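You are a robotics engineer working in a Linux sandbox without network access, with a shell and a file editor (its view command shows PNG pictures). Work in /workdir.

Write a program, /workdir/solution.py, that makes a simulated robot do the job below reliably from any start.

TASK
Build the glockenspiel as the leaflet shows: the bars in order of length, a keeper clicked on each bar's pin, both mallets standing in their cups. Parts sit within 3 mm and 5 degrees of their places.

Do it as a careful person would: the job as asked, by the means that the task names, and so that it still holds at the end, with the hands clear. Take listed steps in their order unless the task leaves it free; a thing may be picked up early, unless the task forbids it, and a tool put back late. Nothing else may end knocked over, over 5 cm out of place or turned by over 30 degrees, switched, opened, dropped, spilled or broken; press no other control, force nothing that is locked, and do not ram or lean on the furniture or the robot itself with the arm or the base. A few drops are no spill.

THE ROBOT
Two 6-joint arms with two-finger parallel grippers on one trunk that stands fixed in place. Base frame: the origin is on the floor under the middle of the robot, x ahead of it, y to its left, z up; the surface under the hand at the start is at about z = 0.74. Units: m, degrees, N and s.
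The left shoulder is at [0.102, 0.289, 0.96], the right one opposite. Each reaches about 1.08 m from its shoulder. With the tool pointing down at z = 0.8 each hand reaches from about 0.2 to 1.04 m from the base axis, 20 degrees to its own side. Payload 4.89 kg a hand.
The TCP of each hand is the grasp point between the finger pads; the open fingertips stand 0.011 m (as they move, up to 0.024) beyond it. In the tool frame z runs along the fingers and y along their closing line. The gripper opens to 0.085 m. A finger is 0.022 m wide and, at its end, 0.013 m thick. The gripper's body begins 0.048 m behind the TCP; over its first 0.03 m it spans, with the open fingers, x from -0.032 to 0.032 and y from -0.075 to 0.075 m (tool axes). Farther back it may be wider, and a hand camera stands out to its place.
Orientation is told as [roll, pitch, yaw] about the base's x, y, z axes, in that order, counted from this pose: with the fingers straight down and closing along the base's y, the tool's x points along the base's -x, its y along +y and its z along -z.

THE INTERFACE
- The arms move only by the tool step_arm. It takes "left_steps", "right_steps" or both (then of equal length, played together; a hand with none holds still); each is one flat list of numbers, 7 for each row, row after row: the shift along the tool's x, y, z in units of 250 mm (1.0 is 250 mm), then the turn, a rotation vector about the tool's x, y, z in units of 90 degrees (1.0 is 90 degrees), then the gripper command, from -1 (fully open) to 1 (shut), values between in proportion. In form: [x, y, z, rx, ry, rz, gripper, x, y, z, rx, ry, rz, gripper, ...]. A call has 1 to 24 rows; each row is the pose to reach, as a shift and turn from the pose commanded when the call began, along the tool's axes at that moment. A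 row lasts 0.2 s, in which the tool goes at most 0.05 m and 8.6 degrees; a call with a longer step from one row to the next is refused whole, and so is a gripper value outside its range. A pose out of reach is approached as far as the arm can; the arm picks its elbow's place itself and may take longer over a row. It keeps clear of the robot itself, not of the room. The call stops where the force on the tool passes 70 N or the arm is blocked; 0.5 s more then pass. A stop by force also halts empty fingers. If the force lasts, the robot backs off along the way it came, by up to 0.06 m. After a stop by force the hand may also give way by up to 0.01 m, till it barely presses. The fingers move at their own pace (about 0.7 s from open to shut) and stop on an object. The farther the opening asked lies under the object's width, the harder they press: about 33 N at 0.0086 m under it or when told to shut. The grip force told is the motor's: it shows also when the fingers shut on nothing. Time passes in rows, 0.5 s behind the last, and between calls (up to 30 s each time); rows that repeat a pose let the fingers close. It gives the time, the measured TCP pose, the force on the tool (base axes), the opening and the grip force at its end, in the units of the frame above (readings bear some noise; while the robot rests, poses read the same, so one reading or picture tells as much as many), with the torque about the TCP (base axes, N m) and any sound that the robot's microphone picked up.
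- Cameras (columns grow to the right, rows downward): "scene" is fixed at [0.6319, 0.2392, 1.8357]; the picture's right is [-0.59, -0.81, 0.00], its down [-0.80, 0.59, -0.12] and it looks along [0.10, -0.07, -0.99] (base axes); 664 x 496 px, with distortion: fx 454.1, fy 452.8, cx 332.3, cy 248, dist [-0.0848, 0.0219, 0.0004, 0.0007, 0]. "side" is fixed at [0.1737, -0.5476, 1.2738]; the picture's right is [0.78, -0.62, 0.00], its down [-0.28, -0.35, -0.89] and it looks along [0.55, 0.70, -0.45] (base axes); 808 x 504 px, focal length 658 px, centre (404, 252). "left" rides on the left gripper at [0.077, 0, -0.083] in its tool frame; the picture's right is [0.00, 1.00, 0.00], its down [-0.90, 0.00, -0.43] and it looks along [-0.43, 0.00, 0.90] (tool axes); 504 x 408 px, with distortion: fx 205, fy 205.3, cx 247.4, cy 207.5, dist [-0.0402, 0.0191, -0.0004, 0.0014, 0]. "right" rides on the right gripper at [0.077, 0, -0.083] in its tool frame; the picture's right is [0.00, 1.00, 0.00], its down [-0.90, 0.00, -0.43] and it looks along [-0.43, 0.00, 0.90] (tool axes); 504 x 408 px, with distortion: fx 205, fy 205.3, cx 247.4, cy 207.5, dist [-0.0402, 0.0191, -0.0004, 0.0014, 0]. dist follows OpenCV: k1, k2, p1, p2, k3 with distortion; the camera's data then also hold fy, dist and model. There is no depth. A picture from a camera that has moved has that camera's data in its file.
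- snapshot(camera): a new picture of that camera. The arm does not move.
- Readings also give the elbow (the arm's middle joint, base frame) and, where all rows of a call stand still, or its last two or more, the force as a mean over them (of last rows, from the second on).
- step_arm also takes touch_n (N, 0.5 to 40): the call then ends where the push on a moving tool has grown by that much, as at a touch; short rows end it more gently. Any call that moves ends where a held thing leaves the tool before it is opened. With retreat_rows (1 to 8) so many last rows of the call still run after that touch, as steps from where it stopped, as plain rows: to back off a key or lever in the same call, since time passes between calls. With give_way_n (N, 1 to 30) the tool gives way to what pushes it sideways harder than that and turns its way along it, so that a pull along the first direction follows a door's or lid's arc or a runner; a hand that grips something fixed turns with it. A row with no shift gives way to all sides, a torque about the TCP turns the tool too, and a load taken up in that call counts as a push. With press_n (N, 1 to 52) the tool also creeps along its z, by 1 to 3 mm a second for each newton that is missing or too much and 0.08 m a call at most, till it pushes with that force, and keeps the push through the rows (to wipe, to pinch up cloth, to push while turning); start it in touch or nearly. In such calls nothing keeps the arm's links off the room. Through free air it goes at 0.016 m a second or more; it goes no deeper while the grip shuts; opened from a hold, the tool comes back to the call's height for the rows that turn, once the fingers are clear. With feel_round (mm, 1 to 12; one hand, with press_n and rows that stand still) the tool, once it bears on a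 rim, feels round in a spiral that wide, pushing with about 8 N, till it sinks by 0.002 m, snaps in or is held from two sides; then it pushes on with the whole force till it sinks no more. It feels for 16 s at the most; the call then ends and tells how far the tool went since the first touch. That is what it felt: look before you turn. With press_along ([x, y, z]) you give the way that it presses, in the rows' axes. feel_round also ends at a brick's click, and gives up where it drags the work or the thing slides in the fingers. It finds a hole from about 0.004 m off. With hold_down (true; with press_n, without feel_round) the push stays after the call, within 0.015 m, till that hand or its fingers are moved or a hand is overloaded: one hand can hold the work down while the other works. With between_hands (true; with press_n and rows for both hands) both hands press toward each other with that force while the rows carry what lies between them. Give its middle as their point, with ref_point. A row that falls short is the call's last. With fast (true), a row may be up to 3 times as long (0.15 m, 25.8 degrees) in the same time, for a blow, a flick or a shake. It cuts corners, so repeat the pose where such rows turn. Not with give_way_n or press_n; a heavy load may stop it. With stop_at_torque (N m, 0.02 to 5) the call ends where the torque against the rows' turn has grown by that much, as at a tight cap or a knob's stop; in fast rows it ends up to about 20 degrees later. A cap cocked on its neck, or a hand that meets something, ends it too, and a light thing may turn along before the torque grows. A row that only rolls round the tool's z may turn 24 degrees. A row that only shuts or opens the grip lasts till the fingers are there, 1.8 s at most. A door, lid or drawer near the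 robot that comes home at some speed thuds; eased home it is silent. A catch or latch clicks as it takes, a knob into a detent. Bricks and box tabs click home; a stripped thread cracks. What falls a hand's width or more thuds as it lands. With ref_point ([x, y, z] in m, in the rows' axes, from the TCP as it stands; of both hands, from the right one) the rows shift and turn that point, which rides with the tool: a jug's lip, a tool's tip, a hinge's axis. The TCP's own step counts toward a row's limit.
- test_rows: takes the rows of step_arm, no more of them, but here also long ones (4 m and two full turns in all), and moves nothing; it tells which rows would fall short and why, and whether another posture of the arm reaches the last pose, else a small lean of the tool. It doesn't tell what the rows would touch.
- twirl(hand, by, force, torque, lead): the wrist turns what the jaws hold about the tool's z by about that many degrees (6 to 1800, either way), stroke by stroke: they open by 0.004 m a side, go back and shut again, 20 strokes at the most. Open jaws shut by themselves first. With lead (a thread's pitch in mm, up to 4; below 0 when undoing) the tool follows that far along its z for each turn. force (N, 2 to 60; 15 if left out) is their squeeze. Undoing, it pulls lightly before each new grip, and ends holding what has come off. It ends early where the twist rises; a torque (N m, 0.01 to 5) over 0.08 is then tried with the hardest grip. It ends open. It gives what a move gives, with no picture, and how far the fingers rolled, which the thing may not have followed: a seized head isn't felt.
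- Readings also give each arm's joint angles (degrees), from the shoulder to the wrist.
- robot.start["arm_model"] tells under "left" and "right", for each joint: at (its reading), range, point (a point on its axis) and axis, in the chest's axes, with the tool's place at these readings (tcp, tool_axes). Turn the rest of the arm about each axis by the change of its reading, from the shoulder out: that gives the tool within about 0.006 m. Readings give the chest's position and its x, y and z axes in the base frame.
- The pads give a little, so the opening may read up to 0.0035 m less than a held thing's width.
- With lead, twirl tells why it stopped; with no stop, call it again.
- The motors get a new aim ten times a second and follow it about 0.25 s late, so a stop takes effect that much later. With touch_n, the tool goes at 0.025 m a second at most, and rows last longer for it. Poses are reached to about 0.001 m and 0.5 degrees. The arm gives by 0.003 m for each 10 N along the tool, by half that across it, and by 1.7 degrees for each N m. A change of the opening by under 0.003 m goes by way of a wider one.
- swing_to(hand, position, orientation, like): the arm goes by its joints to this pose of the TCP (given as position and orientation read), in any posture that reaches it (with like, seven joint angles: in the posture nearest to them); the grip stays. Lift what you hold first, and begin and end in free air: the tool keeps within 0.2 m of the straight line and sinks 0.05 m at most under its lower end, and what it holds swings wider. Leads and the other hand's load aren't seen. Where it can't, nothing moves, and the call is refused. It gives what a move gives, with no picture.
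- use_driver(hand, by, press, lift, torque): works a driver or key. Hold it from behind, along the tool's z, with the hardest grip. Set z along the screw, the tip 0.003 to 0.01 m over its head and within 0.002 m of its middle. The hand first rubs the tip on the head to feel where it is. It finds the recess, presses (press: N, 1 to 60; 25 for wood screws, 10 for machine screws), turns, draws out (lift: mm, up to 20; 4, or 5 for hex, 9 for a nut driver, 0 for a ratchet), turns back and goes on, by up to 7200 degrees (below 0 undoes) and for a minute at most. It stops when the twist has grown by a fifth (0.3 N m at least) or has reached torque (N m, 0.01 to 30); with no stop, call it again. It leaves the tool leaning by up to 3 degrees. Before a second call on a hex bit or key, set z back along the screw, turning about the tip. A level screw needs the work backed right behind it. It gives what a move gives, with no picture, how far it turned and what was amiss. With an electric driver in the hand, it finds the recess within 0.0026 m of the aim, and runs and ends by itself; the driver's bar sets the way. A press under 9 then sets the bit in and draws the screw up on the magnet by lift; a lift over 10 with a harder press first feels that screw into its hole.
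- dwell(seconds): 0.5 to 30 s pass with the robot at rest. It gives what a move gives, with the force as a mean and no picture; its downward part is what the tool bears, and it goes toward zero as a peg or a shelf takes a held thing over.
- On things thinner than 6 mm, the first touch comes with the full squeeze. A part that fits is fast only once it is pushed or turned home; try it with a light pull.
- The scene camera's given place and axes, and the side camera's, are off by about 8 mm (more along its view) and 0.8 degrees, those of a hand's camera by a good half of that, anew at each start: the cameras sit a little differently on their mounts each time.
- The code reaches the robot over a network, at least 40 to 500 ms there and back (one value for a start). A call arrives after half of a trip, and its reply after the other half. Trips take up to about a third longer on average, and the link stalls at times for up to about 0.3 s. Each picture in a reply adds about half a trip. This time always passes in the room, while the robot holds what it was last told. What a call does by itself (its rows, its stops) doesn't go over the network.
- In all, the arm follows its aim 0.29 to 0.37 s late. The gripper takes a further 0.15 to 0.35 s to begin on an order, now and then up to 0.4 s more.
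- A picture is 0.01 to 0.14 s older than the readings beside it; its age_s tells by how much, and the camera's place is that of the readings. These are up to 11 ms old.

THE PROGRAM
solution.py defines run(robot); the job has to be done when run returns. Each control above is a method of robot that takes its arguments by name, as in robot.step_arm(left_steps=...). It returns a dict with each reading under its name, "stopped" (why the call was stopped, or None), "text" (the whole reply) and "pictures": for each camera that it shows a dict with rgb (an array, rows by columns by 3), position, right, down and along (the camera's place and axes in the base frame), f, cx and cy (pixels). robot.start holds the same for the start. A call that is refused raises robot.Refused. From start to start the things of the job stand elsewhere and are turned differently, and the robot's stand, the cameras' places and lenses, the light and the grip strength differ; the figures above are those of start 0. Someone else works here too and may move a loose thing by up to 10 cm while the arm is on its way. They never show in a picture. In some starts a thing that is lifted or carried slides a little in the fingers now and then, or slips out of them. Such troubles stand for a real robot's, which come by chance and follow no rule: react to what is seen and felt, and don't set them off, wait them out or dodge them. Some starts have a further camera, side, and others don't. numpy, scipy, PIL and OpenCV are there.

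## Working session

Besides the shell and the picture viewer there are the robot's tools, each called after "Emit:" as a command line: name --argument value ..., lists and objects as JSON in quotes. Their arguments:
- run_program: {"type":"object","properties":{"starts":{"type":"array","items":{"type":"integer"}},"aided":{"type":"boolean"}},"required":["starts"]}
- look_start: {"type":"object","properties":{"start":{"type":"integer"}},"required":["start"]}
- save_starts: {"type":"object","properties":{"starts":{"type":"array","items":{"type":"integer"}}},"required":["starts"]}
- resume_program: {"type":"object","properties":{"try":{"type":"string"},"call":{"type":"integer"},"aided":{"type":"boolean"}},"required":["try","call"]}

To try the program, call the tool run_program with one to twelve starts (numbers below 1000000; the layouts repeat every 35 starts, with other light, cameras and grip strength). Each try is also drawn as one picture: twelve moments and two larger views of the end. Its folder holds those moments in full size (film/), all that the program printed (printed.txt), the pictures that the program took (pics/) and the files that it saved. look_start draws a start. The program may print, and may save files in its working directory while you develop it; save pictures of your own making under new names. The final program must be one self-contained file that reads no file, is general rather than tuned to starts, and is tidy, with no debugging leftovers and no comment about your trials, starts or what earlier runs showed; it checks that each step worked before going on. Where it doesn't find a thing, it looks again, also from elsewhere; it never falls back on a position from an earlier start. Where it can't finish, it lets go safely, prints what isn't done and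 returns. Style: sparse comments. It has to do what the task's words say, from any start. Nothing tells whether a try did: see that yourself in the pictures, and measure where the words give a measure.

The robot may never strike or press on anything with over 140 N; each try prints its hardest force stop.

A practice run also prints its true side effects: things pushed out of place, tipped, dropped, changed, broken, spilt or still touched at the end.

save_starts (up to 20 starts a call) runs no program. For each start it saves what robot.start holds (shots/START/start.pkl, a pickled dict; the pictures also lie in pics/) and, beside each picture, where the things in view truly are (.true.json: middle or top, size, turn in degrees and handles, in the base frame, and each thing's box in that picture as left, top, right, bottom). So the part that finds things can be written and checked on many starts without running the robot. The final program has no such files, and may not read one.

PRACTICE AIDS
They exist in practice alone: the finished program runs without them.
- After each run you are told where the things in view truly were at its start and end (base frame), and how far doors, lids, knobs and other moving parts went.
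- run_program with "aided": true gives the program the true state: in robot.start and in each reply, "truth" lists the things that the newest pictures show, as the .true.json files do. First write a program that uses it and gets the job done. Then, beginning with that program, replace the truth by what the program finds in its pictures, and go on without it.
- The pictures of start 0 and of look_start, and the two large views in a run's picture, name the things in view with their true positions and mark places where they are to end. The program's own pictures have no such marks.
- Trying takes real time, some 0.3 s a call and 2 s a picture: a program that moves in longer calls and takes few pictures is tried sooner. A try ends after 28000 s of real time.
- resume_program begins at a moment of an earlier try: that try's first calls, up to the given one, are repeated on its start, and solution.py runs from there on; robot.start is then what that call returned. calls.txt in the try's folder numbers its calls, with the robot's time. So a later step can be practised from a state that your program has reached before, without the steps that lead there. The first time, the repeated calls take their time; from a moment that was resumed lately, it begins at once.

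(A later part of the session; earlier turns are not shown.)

View /workdir/my/or0.png

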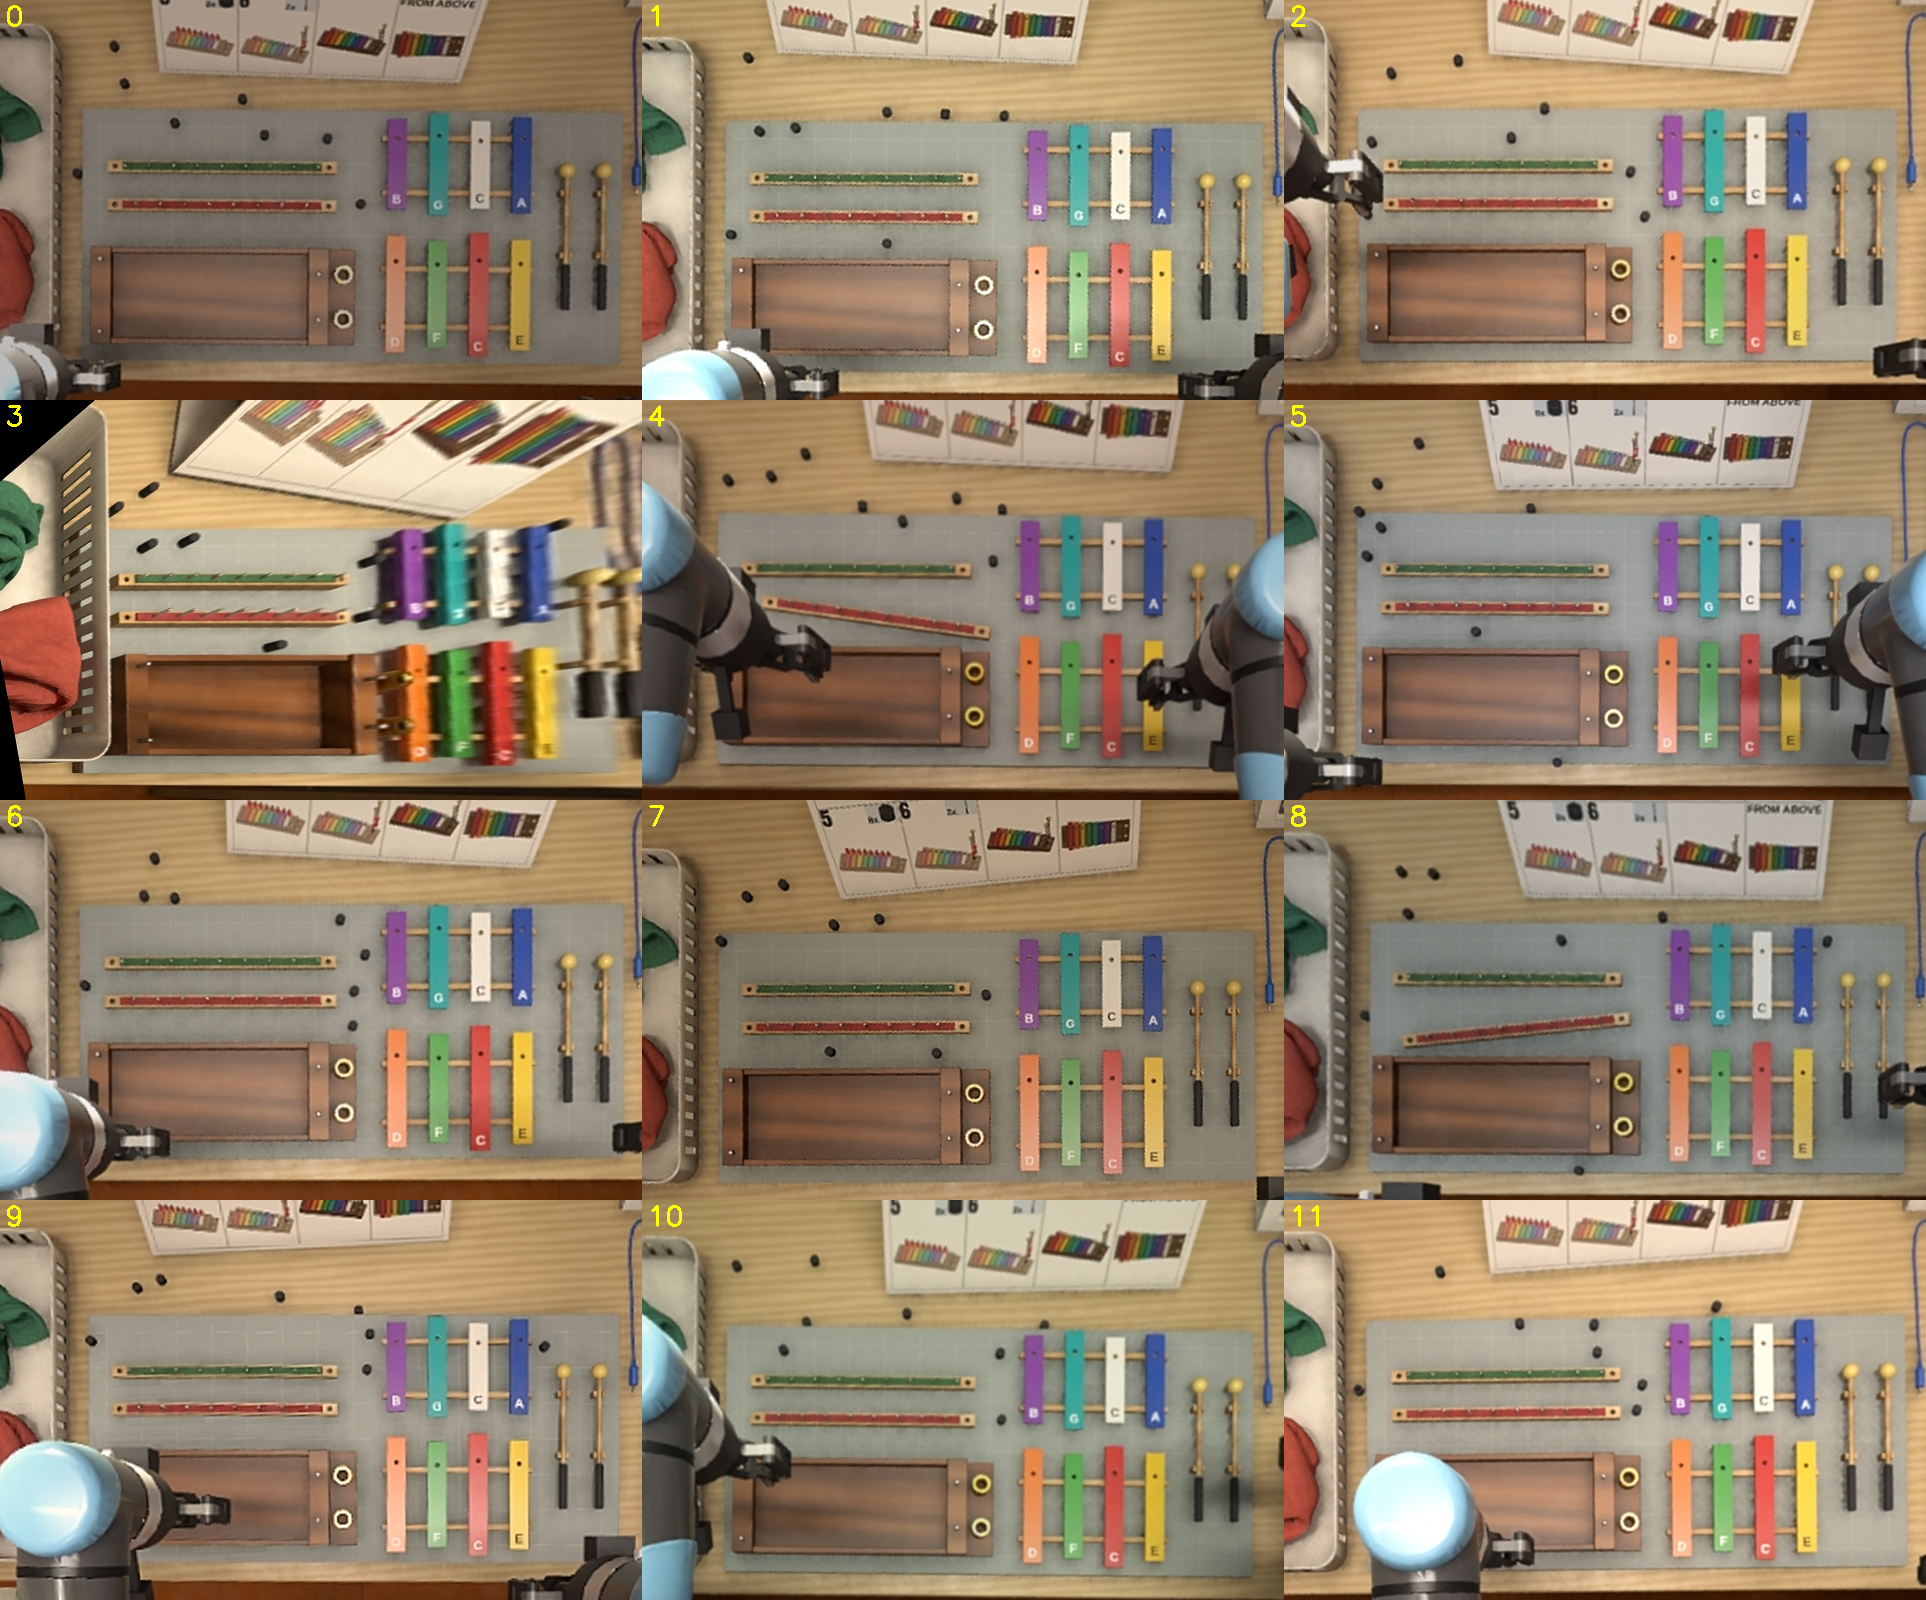

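View /workdir/my/or1.png

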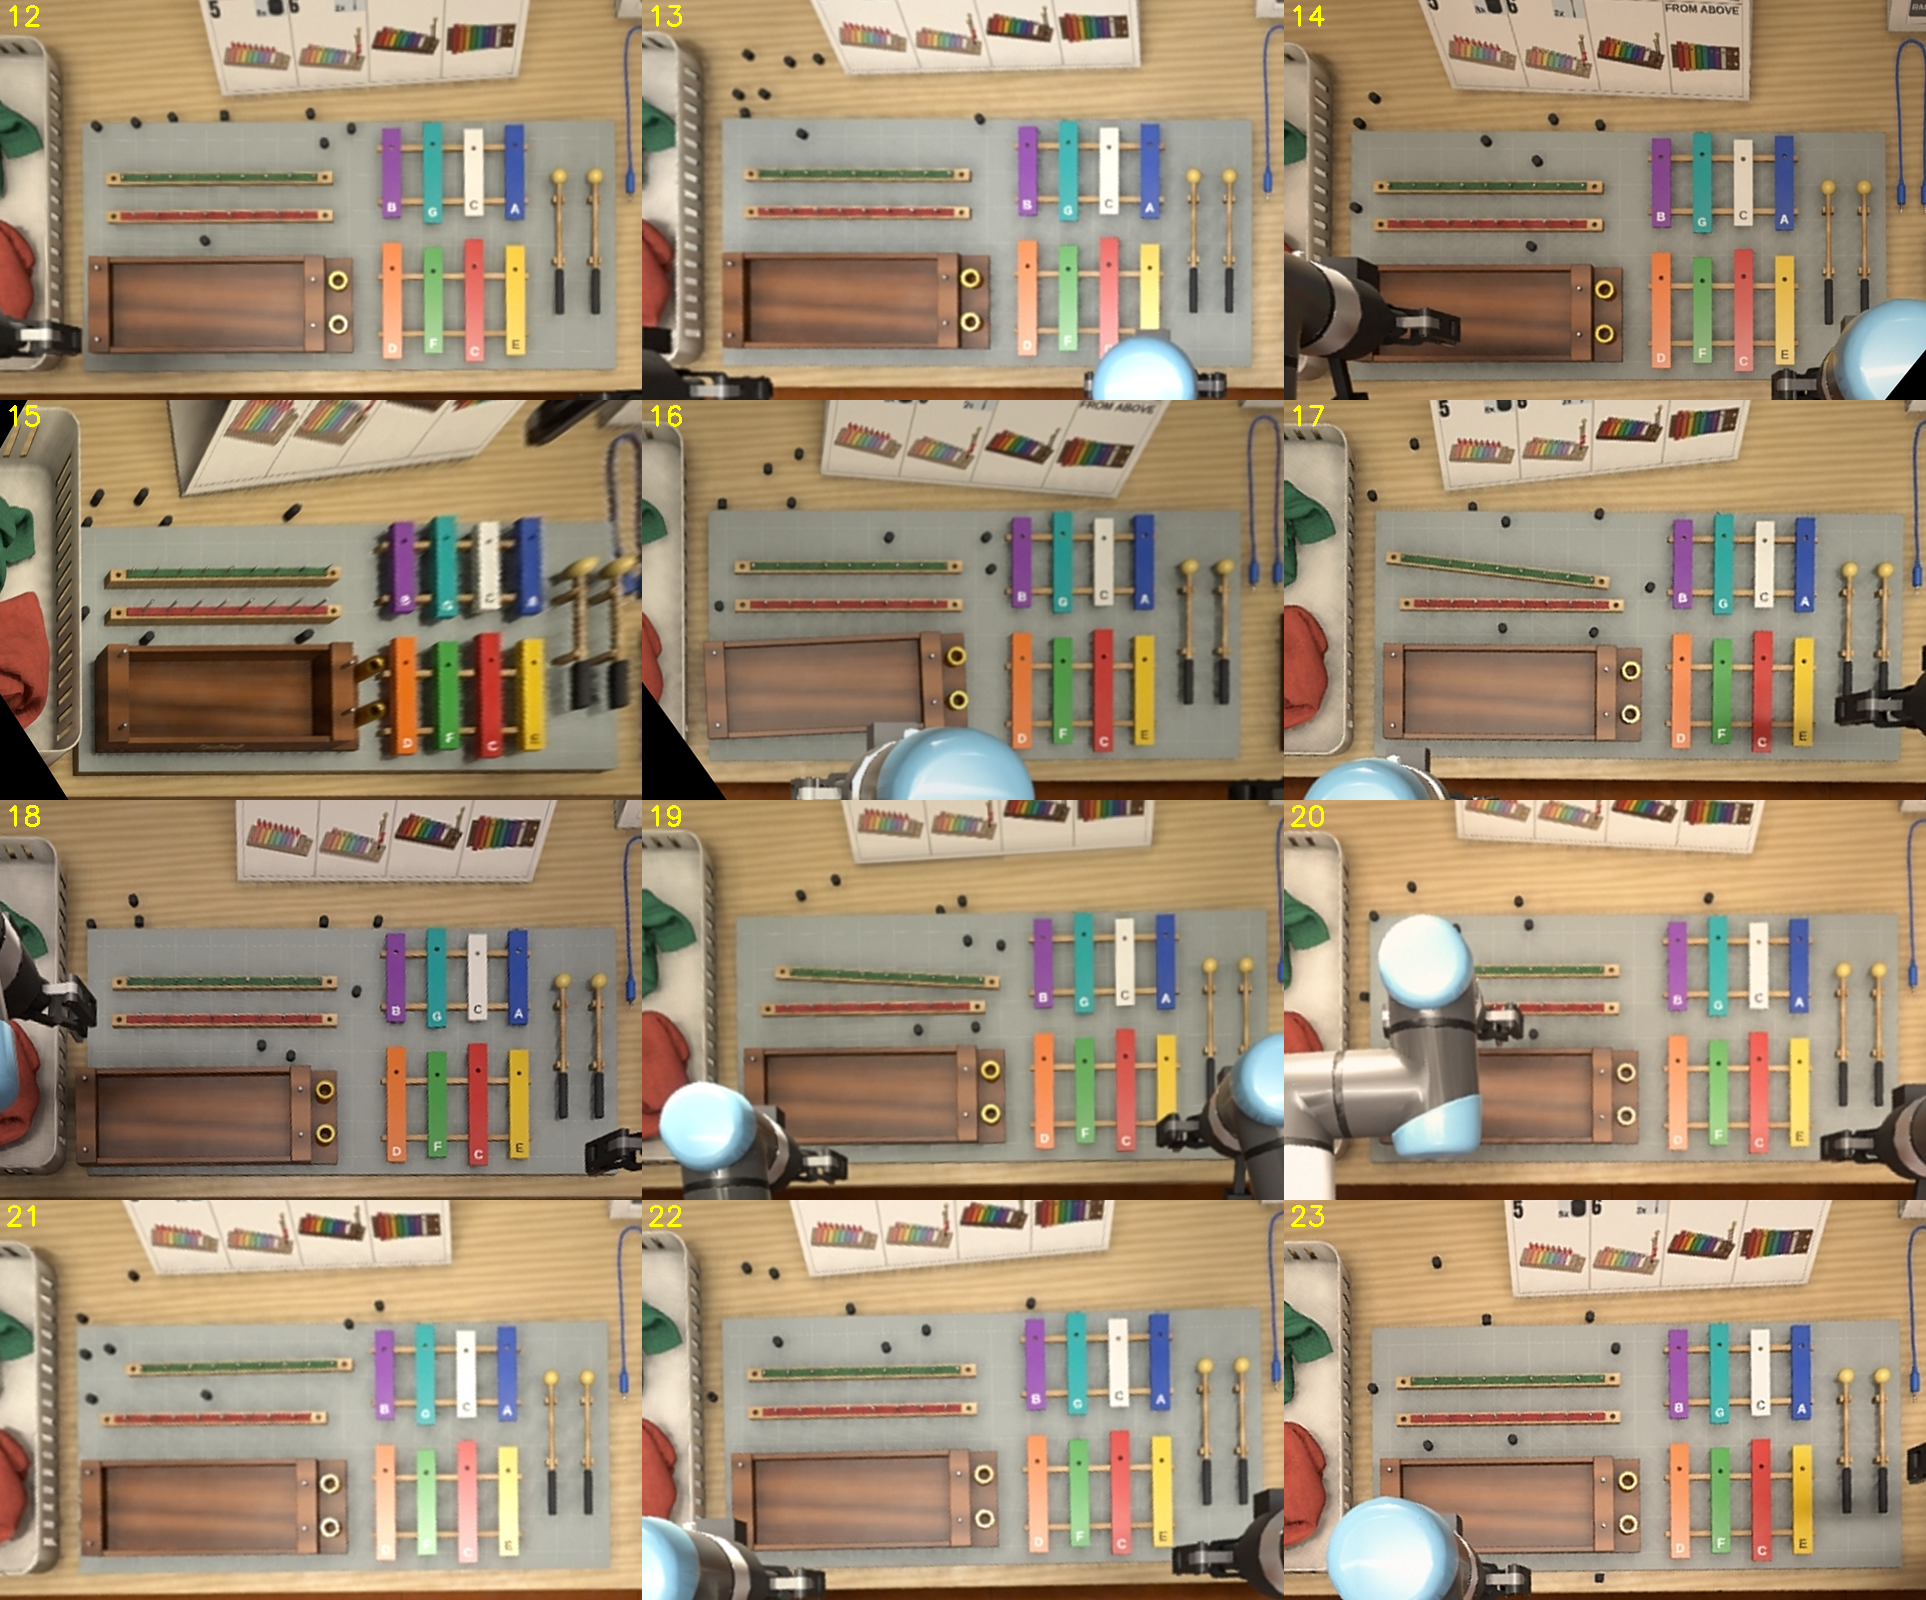

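View /workdir/my/or2.png

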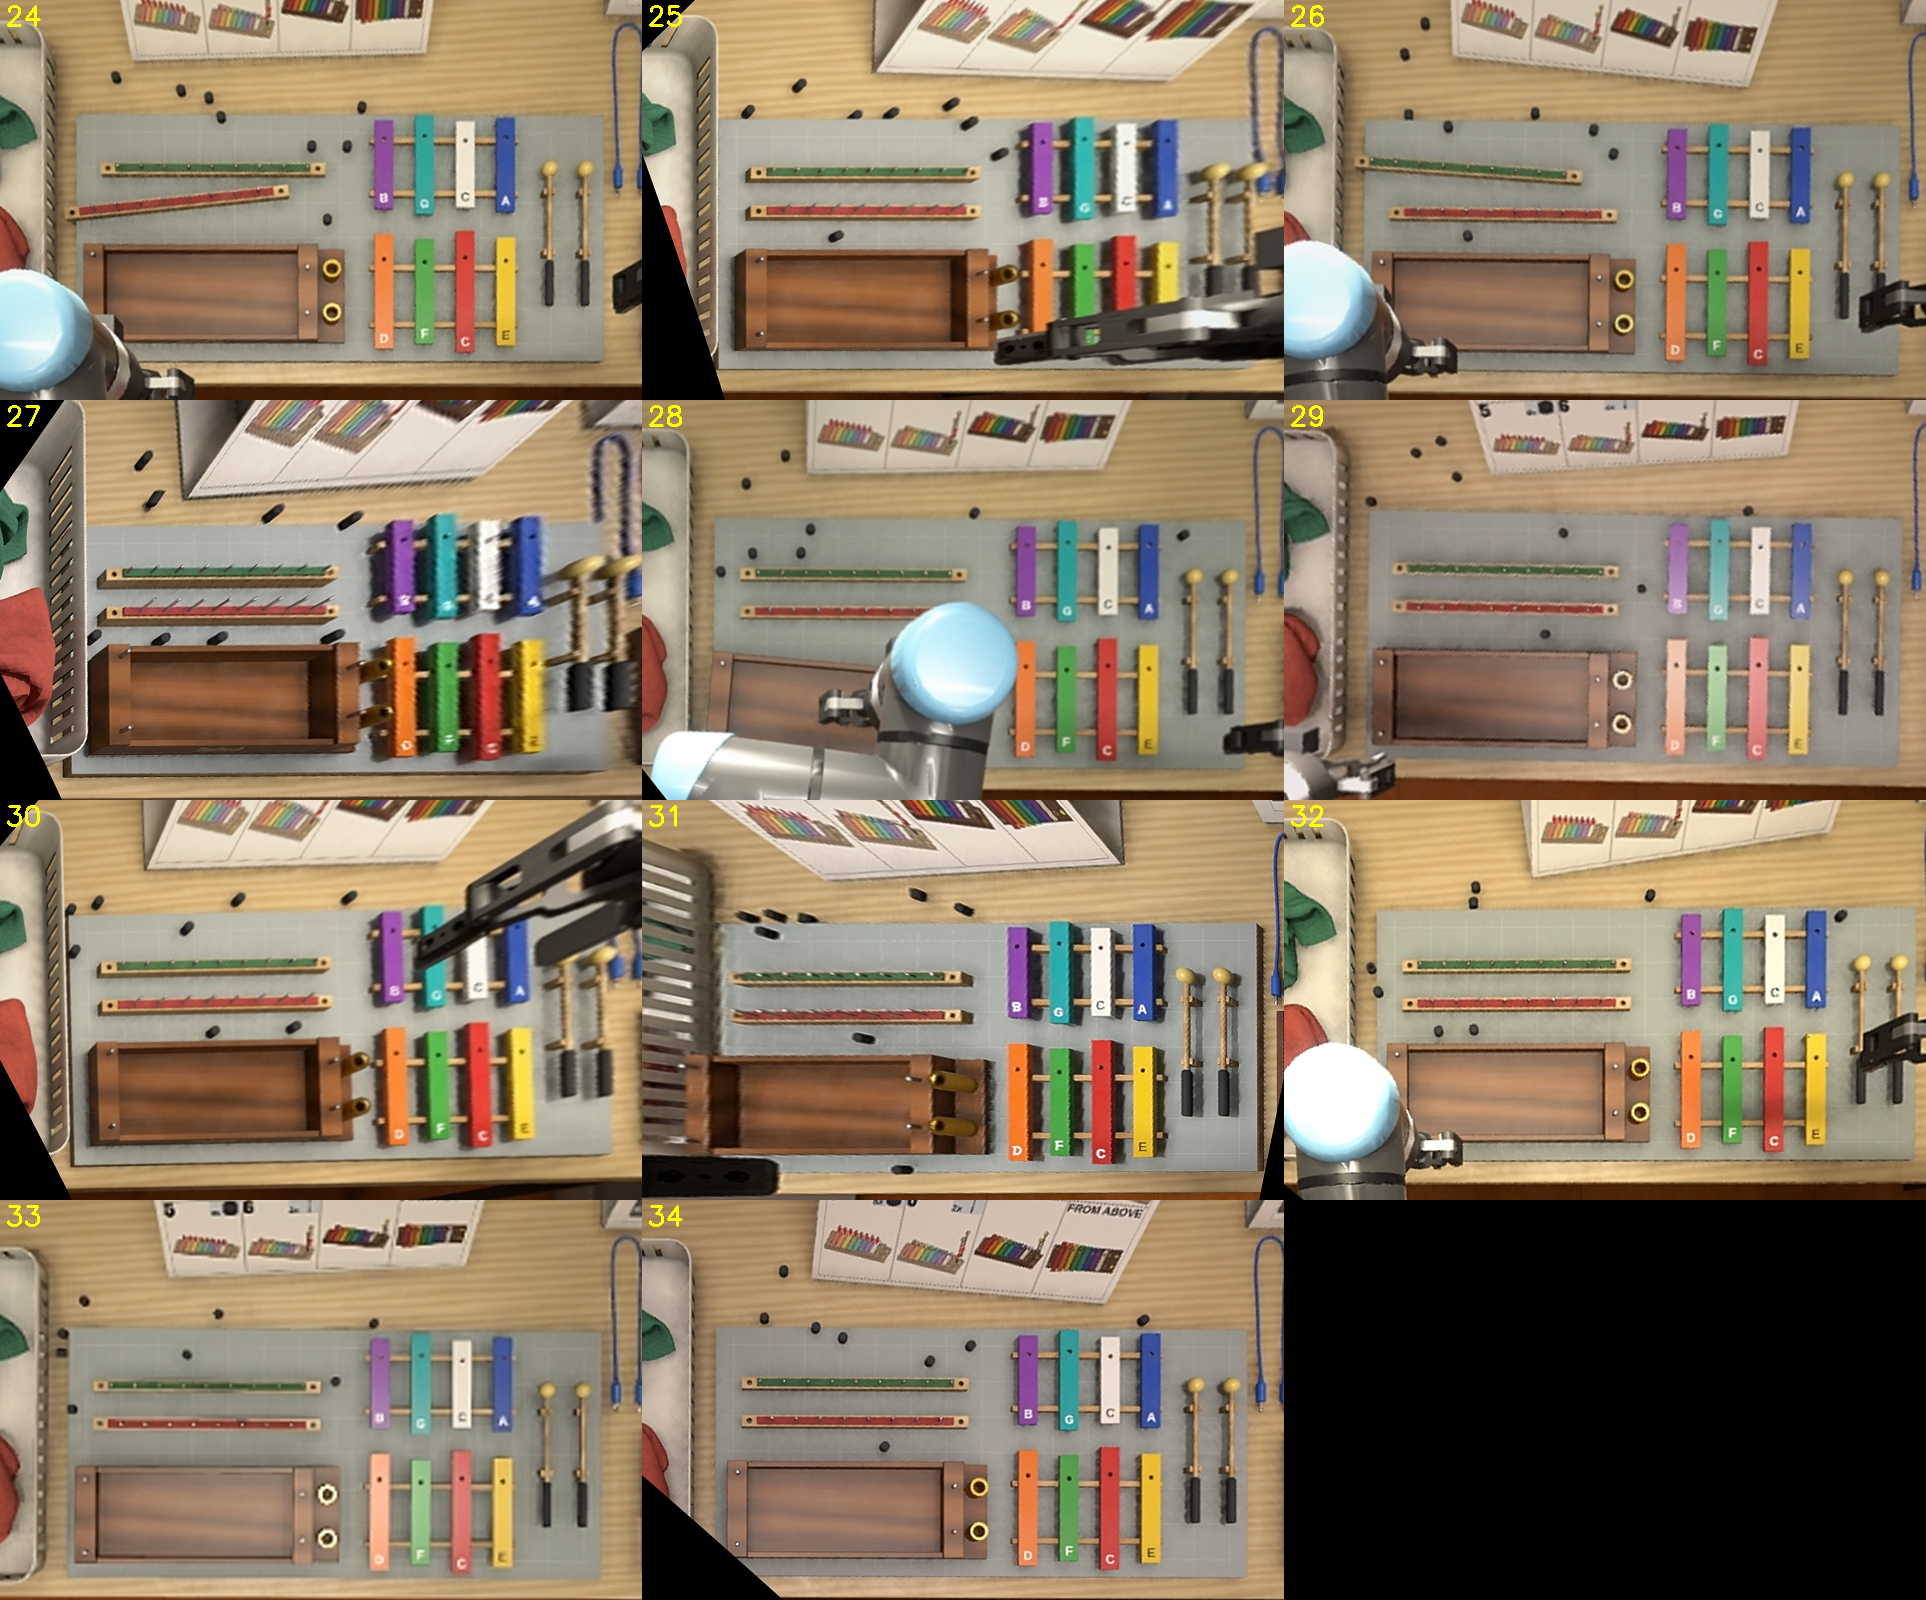

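```bash
cd /workdir; cat > explib.py <<'E'
import numpy as np, pickle, time, os
from scipy.spatial.transform import Rotation as Rot
R0=np.diag([-1.,1.,-1.])
def rpy(r,p,y): return Rot.from_euler('xyz',[r,p,y],degrees=True).as_matrix()@R0
class H:
    def __init__(s,robot,name):
        s.r=robot; s.n=name; s.upd(robot.start); s.g=-1.; s.cp=s.p.copy(); s.cR=s.R.copy()
    def upd(s,d):
        s.d=d; s.p=np.array(d[s.n+'_position']); s.R=rpy(*d[s.n+'_orientation']); s.w=d[s.n+'_gripper_width']; s.f=np.array(d[s.n+'_force'])
    def go(s,p=None,R=None,g=None,step=0.04,hold=0,**kw):
        p=s.cp if p is None else np.array(p,float); R=s.cR if R is None else R
        if g is not None: s.g=g
        while True:
            d=s.cR.T@(p-s.cp); rv=Rot.from_matrix(s.cR.T@R).as_rotvec()
            n=max(1,int(np.ceil(max(np.linalg.norm(d)/step,np.degrees(np.linalg.norm(rv))/8))))
            m=min(n,24-hold); rows=[]
            for i in list(range(1,m+1))+[m]*hold: rows+=list(d*i/n/0.25)+list(rv*i/n/(np.pi/2))+[s.g]
            o=s.r.step_arm(**{s.n+'_steps':[float(x) for x in rows]},**kw); s.upd(o)
            if o['stopped']:
                s.cp=s.p.copy(); s.cR=s.R.copy(); return o
            s.cp=s.cp+s.cR@d*m/n; s.cR=s.cR@Rot.from_rotvec(rv*m/n).as_matrix()
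            if m==n: return o
LOG=[]
def snap(robot,cam,tag=''):
    o=robot.snapshot(camera=cam); o['tag']=tag; o['cam']=cam; LOG.append(o); return o
def dump(): pickle.dump(LOG,open('log.pkl','wb'))
def brief(h): return f"{h.n} t={h.d['t']} p={h.p} cp={h.cp.round(4)} o={h.d[h.n+'_orientation']} w={h.w} f={h.f} ff={h.d[h.n+'_finger_force']} stop={h.d['stopped']}"
E
cat > e1.py <<'E'
def run(robot):
    L=H(robot,'left'); Rr=H(robot,'right')
    t=time.time()
    o=L.go([0.66,0.27,0.95]); print(o['text']); print(o.keys(), list(o.get('pictures',{})), time.time()-t)
    o=snap(robot,'left','a'); print(o['text']); print(o.keys(), list(o['pictures']), time.time()-t)
    Rr.go([0.55,-0.3,1.05])
    for p,e in [([0.70,0.27,0.87],(0,0,0)),([0.70,0.14,0.84],(0,0,0)),([0.70,0.42,0.84],(0,0,0)),([0.84,0.42,0.82],(0,0,0)),([0.84,0.27,0.82],(0,0,0)),([0.84,0.14,0.82],(0,0,0)),
                ([0.89,0.217,0.79],(0,0,0)),([0.95,0.2,0.9],(0,-30,0)),([0.72,-0.05,0.85],(0,0,0)),([0.72,-0.05,0.85],(0,0,-60)),([0.72,-0.05,0.85],(0,0,60)),([0.72,-0.05,0.85],(25,0,0)),([0.72,-0.05,0.85],(0,-25,0))]:
        L.go(p,rpy(*e),hold=1); print(brief(L)); snap(robot,'left',str(p)+str(e))
    L.go([0.66,0.27,0.95],rpy(0,0,0))
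    for g in (-0.5,0,0.5,0.7,1):
        L.go(g=g); print(brief(L)); snap(robot,'left','g%s'%g)
    print(robot.test_rows(left_steps=[-1.6,0,0.5,0,0,0,0]))
    print(time.time()-t)
    dump()
E
cat explib.py e1.py > solution.py
```

```text
(no output)
```

Emit:
run_program --starts '[0]' --aided true

```text
start 0: the program ran to its end; ended at 66 s after 41 calls; force stops 0; side effects: none; picture: runs/004_start0/film.png
truly, at the start (base frame, m): glockenspiel frame middle [0.655, 0.271, 0.772], turned -90.0 degrees; red felt rail middle [0.78, 0.275, 0.767], turned -90.0 degrees; green felt rail middle [0.833, 0.275, 0.762], turned -90.0 degrees; red note bar middle [0.66, -0.079, 0.764], turned -90.0 degrees; orange note bar middle [0.66, 0.035, 0.764], turned -90.0 degrees; yellow note bar middle [0.66, -0.136, 0.764], turned -90.0 degrees; green note bar middle [0.66, -0.022, 0.764], turned -90.0 degrees; teal note bar middle [0.838, -0.022, 0.764], turned -90.0 degrees; blue note bar middle [0.838, -0.136, 0.764], turned -90.0 degrees; purple note bar middle [0.838, 0.035, 0.764], turned -90.0 degrees; white note bar middle [0.838, -0.079, 0.764], turned -90.0 degrees; mallet middle [0.741, -0.197, 0.767], turned -90.0 degrees; mallet middle [0.741, -0.247, 0.767], turned -90.0 degrees; bar keeper middle [0.878, 0.217, 0.758], turned -83.0 degrees; bar keeper middle [0.951, 0.413, 0.746], turned -105.0 degrees; bar keeper middle [0.874, 0.13, 0.758], turned 109.0 degrees
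truly, at the end (base frame, m): glockenspiel frame middle [0.655, 0.271, 0.772], turned -90.0 degrees; red felt rail middle [0.78, 0.275, 0.767], turned -90.0 degrees; green felt rail middle [0.833, 0.275, 0.762], turned -90.0 degrees; red note bar middle [0.66, -0.079, 0.764], turned -90.0 degrees; orange note bar middle [0.66, 0.035, 0.764], turned -90.0 degrees; yellow note bar middle [0.66, -0.136, 0.764], turned -90.0 degrees; green note bar middle [0.66, -0.022, 0.764], turned -90.0 degrees; teal note bar middle [0.838, -0.022, 0.764], turned -90.0 degrees; blue note bar middle [0.838, -0.136, 0.764], turned -90.0 degrees; purple note bar middle [0.838, 0.035, 0.764], turned -90.0 degrees; white note bar middle [0.838, -0.079, 0.764], turned -90.0 degrees; mallet middle [0.741, -0.197, 0.767], turned -90.0 degrees; mallet middle [0.741, -0.247, 0.767], turned -90.0 degrees; bar keeper middle [0.878, 0.217, 0.758], turned -83.0 degrees; bar keeper middle [0.951, 0.413, 0.746], turned -105.0 degrees; bar keeper middle [0.874, 0.13, 0.758], turned 109.0 degrees
oint 3 at its end (1 is at the shoulder); short by 0.101 m and 0.0 degrees; no clear posture reaches the last pose from here)', 'truth': [{'name': 'glockenspiel frame', 'centre': [0.655, 0.271, 0.772], 'size': [0.362, 0.132, 0.04], 'yaw': -90.0, 'tilt': 0, 'foot_top_z': [0.752, 0.792]}, {'name': 'red felt rail', 'centre': [0.78, 0.275, 0.767], 'size': [0.316, 0.016, 0.029], 'yaw': -90.0, 'tilt': 0, 'foot_top_z': [0.752, 0.781]}, {'name': 'green felt rail', 'centre': [0.833, 0.275, 0.762], 'size': [0.316, 0.016, 0.021], 'yaw': -90.0, 'tilt': 0, 'foot_top_z': [0.752, 0.773]}, {'name': 'red note bar', 'centre': [0.66, -0.079, 0.764], 'size': [0.026, 0.17, 0.006], 'yaw': -90.0, 'tilt': 0, 'foot_top_z': [0.761, 0.767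]}, {'name': 'orange note bar', 'centre': [0.66, 0.035, 0.764], 'size': [0.026, 0.16, 0.006], 'yaw': -90.0, 'tilt': 0, 'foot_top_z': [0.761, 0.767]}, {'name': 'yellow note bar', 'centre': [0.66, -0.136, 0.764], 'size': [0.026, 0.152, 0.006], 'yaw': -90.0, 'tilt': 0, 'foot_top_z': [0.761, 0.767]}, {'name': 'green note bar', 'centre': [0.66, -0.022, 0.764], 'size': [0.026, 0.147, 0.006], 'yaw': -90.0, 'tilt': 0, 'foot_top_z': [0.761, 0.767]}, {'name': 'teal note bar', 'centre': [0.838, -0.022, 0.764], 'size': [0.026, 0.139, 0.006], 'yaw': -90.0, 'tilt': 0, 'foot_top_z': [0.761, 0.767]}, {'name': 'blue note bar', 'centre': [0.838, -0.136, 0.764], 'size': [0.026, 0.131, 0.006], 'yaw': -90.0, 'tilt': 0, 'foot_top_z': [0.761, 0.767]}, {'name': 'purple note bar', 'centre': [0.838, 0.035, 0.764], 'size': [0.026, 0.124, 0.006], 'yaw': -90.0, 'tilt': 0, 'foot_top_z': [0.761, 0.767]}, {'name': 'white note bar', 'centre': [0.838, -0.079, 0.764], 'size': [0.026, 0.12, 0.006], 'yaw': -90.0, 'tilt': 0, 'foot_top_z': [0.761, 0.767]}, {'name': 'mallet', 'centre': [0.741, -0.197, 0.767], 'size': [0.022, 0.022, 0.202], 'yaw': -90.0, 'tilt': 90, 'foot_top_z': [0.757, 0.778]}, {'name': 'mallet', 'centre': [0.741, -0.247, 0.767], 'size': [0.022, 0.022, 0.202], 'yaw': -90.0, 'tilt': 90, 'foot_top_z': [0.757, 0.778]}, {'name': 'bar keeper', 'centre': [0.878, 0.217, 0.758], 'size': [0.013, 0.013, 0.012], 'yaw': -83.0, 'tilt': 0, 'foot_top_z': [0.752, 0.764]}, {'name': 'bar keeper', 'centre': [0.951, 0.413, 0.746], 'size': [0.013, 0.013, 0.012], 'yaw': -105.0, 'tilt': 0, 'foot_top_z': [0.74, 0.752]}, {'name': 'bar keeper', 'centre': [0.874, 0.13, 0.758], 'size': [0.013, 0.013, 0.012], 'yaw': 109.0, 'tilt': 0, 'foot_top_z': [0.752, 0.764]}], 'pictures': {}}
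65.39947843551636
```

```bash
cd /workdir; ls runs/004_start0 runs/004_start0/pics | head -60; head -c 2500 runs/004_start0/printed.txt; echo ....; grep "^left t" runs/004_start0/printed.txt; tail -2 runs/004_start0/printed.txt | head -c 500; head -5 runs/004_start0/calls.txt | cut -c1-300
```

```text
runs/004_start0:
calls.txt
film
film.png
log.pkl
pics
printed.txt
solution.py

runs/004_start0/pics:
000_left.json
000_left.png
000_right.json
000_right.png
000_scene.json
000_scene.png
000_side.json
000_side.png
002_left.json
002_left.png
006_left.json
006_left.png
008_left.json
008_left.png
011_left.json
011_left.png
014_left.json
014_left.png
016_left.json
016_left.png
019_left.json
019_left.png
021_left.json
021_left.png
024_left.json
024_left.png
026_left.json
026_left.png
029_left.json
029_left.png
031_left.json
031_left.png
034_left.json
034_left.png
037_left.json
037_left.png
041_left.json
041_left.png
043_left.json
043_left.png
045_left.json
045_left.png
048_left.json
048_left.png
050_left.json
050_left.png
t: 2.0
left_position: [0.6605, 0.2693, 0.9499]
left_orientation: [0.1, 0.1, -0.1]
left_force: [0.1, -1.0, 0.0]
left_wrist_torque: [0.0, 0.03, 0.01]
left_gripper_width: 0.0854
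left_finger_force: 0.0
left_joint angles: [1.6, 20.6, 0.0, 94.4, 114.9, 90.1, 1.6]
left_elbow: [0.2075, 0.4091, 1.3581]
right_position: [0.5439, -0.135, 1.0853]
right_orientation: [0.0, -0.1, -0.1]
right_force: [0.1, -0.8, 0.6]
right_wrist_torque: [0.0, 0.01, 0.03]
right_gripper_width: 0.0852
right_finger_force: 0.0
right_joint angles: [16.7, 7.7, 0.0, 90.2, 98.0, 90.0, 16.8]
right_elbow: [0.1103, -0.3962, 1.3813]
left joints allow a turn about the tool's z of: [170.0, -170.0]
chest position: [0.0002, -0.0001, 0.9598]
chest axes: [[1.0, -0.0001, 0.0], [0.0001, 1.0, 0.0001], [0.0, -0.0001, 1.0]]
dict_keys(['stopped', 'text', 't', 'left_position', 'left_orientation', 'left_force', 'left_wrist_torque', 'left_gripper_width', 'left_finger_force', 'left_joint angles', 'left_elbow', 'right_position', 'right_orientation', 'right_force', 'right_wrist_torque', 'right_gripper_width', 'right_finger_force', 'right_joint angles', 'right_elbow', "left joints allow a turn about the tool's z of", 'chest position', 'chest axes', 'truth', 'pictures']) [] 1.4022698402404785
taken
dict_keys(['stopped', 'text', 'taken', 'truth', 'pictures', 'tag', 'cam']) ['left'] 2.754491090774536
left t=7.0 p=[0.7001 0.2707 0.8695] cp=[0.7  0.27 0.87] o=[0.0, 0.0, -0.1] w=0.0854 f=[1.1 0.6 0.1] ff=0.1 stop=None
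left t=10.1 p=[0.6999 0.1409 0.84  ] cp=[0.7  0.14 0.84] o=[0.0, 0.0, -0.1] w=0.0854 f=[0.1 0.3 0.5] ff=0.0 stop=None
left t=13.8 p=[0.7009 0.4209 0.8383] cp=[0.7  0.42 0.84] o=[-0.1, 0.0, 0.0] w=0.0854 f=[0.5 0.3 0.2] ff=0.0 stop=None
left t=16.8 p=[0.839  0.4196 0.8192] cp=[0.84 0.42 0.82] o=[0.0, 0.1, -0.1] w=0.0854 f=[0.3 0.6 0. ] ff=0.1 stop=None
left t=19.8 p=[0.8396 0.27   0.8192] cp=[0.84 0.27 0.82] o=[0.0, 0.0, -0.1] w=0.0854 f=[ 0.1 -0.9  0.1] ff=0.1 stop=None
left t=22.8 p=[0.8397 0.14   0.8191] cp=[0.84 0.14 0.82] o=[0.0, 0.0, -0.1] w=0.0854 f=[ 0.5 -0.7 -0.2] ff=0.1 stop=None
left t=25.6 p=[0.8891 0.2181 0.7898] cp=[0.89  0.217 0.79 ] o=[0.0, 0.1, 0.0] w=0.0854 f=[-0.4 -1.3  0.1] ff=0.0 stop=None
left t=28.6 p=[0.9501 0.1999 0.8997] cp=[0.95 0.2  0.9 ] o=[0.2, -30.0, -0.2] w=0.0854 f=[ 0.2 -0.2 -0.4] ff=0.1 stop=None
left t=32.5 p=[ 0.7197 -0.0491  0.85  ] cp=[ 0.72 -0.05  0.85] o=[0.1, 0.0, 0.1] w=0.0854 f=[-1.4  0.4  0.8] ff=0.1 stop=None
left t=36.3 p=[ 0.7193 -0.0497  0.8497] cp=[ 0.72 -0.05  0.85....
left t=7.0 p=[0.7001 0.2707 0.8695] cp=[0.7  0.27 0.87] o=[0.0, 0.0, -0.1] w=0.0854 f=[1.1 0.6 0.1] ff=0.1 stop=None
left t=10.1 p=[0.6999 0.1409 0.84  ] cp=[0.7  0.14 0.84] o=[0.0, 0.0, -0.1] w=0.0854 f=[0.1 0.3 0.5] ff=0.0 stop=None
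left t=13.8 p=[0.7009 0.4209 0.8383] cp=[0.7  0.42 0.84] o=[-0.1, 0.0, 0.0] w=0.0854 f=[0.5 0.3 0.2] ff=0.0 stop=None
left t=16.8 p=[0.839  0.4196 0.8192] cp=[0.84 0.42 0.82] o=[0.0, 0.1, -0.1] w=0.0854 f=[0.3 0.6 0. ] ff=0.1 stop=None
left t=19.8 p=[0.8396 0.27   0.8192] cp=[0.84 0.27 0.82] o=[0.0, 0.0, -0.1] w=0.0854 f=[ 0.1 -0.9  0.1] ff=0.1 stop=None
left t=22.8 p=[0.8397 0.14   0.8191] cp=[0.84 0.14 0.82] o=[0.0, 0.0, -0.1] w=0.0854 f=[ 0.5 -0.7 -0.2] ff=0.1 stop=None
left t=25.6 p=[0.8891 0.2181 0.7898] cp=[0.89  0.217 0.79 ] o=[0.0, 0.1, 0.0] w=0.0854 f=[-0.4 -1.3  0.1] ff=0.0 stop=None
left t=28.6 p=[0.9501 0.1999 0.8997] cp=[0.95 0.2  0.9 ] o=[0.2, -30.0, -0.2] w=0.0854 f=[ 0.2 -0.2 -0.4] ff=0.1 stop=None
left t=32.5 p=[ 0.7197 -0.0491  0.85  ] cp=[ 0.72 -0.05  0.85] o=[0.1, 0.0, 0.1] w=0.0854 f=[-1.4  0.4  0.8] ff=0.1 stop=None
left t=36.3 p=[ 0.7193 -0.0497  0.8497] cp=[ 0.72 -0.05  0.85] o=[0.0, 0.0, -60.1] w=0.0854 f=[0.5 0.4 0.6] ff=0.0 stop=None
left t=41.5 p=[ 0.7197 -0.05    0.8497] cp=[ 0.72 -0.05  0.85] o=[0.1, 0.0, 60.0] w=0.0854 f=[0.1 0.1 0.6] ff=0.1 stop=None
left t=45.6 p=[ 0.7197 -0.0496  0.8502] cp=[ 0.72 -0.05  0.85] o=[25.0, 0.0, -0.1] w=0.0854 f=[0.7 0.8 0.6] ff=0.0 stop=None
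left t=48.9 p=[ 0.7196 -0.0499  0.85  ] cp=[ 0.72 -0.05  0.85] o=[0.0, -24.9, 0.2] w=0.0854 f=[-0.6  0.3 -0.4] ff=0.0 stop=None
left t=54.6 p=[0.6597 0.271  0.9502] cp=[0.66 0.27 0.95] o=[0.0, -0.1, -0.1] w=0.0646 f=[-0.1  0.   0.4] ff=0.0 stop=None
left t=57.2 p=[0.6597 0.271  0.9502] cp=[0.66 0.27 0.95] o=[0.0, -0.1, -0.1] w=0.0425 f=[ 0.5  0.3 -0.4] ff=0.0 stop=None
left t=59.8 p=[0.6597 0.271  0.9502] cp=[0.66 0.27 0.95] o=[0.0, -0.1, -0.1] w=0.0211 f=[-0.2  1.1  0.3] ff=0.1 stop=None
left t=62.4 p=[0.6597 0.271  0.9502] cp=[0.66 0.27 0.95] o=[0.0, -0.1, -0.1] w=0.0124 f=[ 0.  -0.1 -0.3] ff=0.2 stop=None
left t=64.8 p=[0.6597 0.271  0.9502] cp=[0.66 0.27 0.95] o=[0.0, -0.1, -0.1] w=0.0002 f=[0.2 0.9 0.3] ff=23.8 stop=None
{'stopped': None, 'text': 'left hand would fall short: row 1 (row 1: joint 3 at its end (1 is at the shoulder); short by 0.101 m and 0.0 degrees; no clear posture reaches the last pose from here)', 'left hand would fall short': 'row 1 (row 1: joint 3 at its end (1 is at the shoulder); short by 0.101 m and 0.0 degrees; no clear posture reaches the last pose from here)', 'truth': [{'name': 'glockenspiel frame', 'centre': [0.655, 0.271, 0.772], 'size': [0.362, 0.132, 0.04], 'yaw': -90.0, 'tilt': 0,1 2.0 s step_arm
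2 2.5 s snapshot
3 5.0 s step_arm
4 7.0 s step_arm
5 7.6 s snapshot
```

```bash
cd /workdir; cat > mont.py <<'E'
import sys,cv2,pickle,numpy as np
def mont(ims,cols,out,s=1.0,labels=None):
    L=[]
    for i,im in enumerate(ims):
        im=cv2.resize(im,None,fx=s,fy=s,interpolation=cv2.INTER_CUBIC if s>1 else cv2.INTER_AREA).copy()
        if labels is not None: cv2.putText(im,str(labels[i]),(3,16),0,0.55,(255,255,0),1)
        L.append(im)
    h=max(i.shape[0] for i in L); w=max(i.shape[1] for i in L)
    L=[np.pad(i,((0,h-i.shape[0]),(0,w-i.shape[1]),(0,0))) for i in L]
    while len(L)%cols: L.append(L[0]*0)
    cv2.imwrite(out,cv2.cvtColor(np.vstack([np.hstack(L[i:i+cols]) for i in range(0,len(L),cols)]),cv2.COLOR_RGB2BGR))
def pics(run): return [o['pictures'][o['cam']]|{'tag':o['tag']} for o in pickle.load(open(f'/workdir/runs/{run}/log.pkl','rb'))]
E
python3 - <<'E'
from mont import *
P=pics('004_start0')
mont([p['rgb'] for p in P[1:5]],2,'my/a.png',1.8)
mont([p['rgb'] for p in P[6:10]+P[-2:]],3,'my/b.png',1.3)
E
```

```text
(no output)
```

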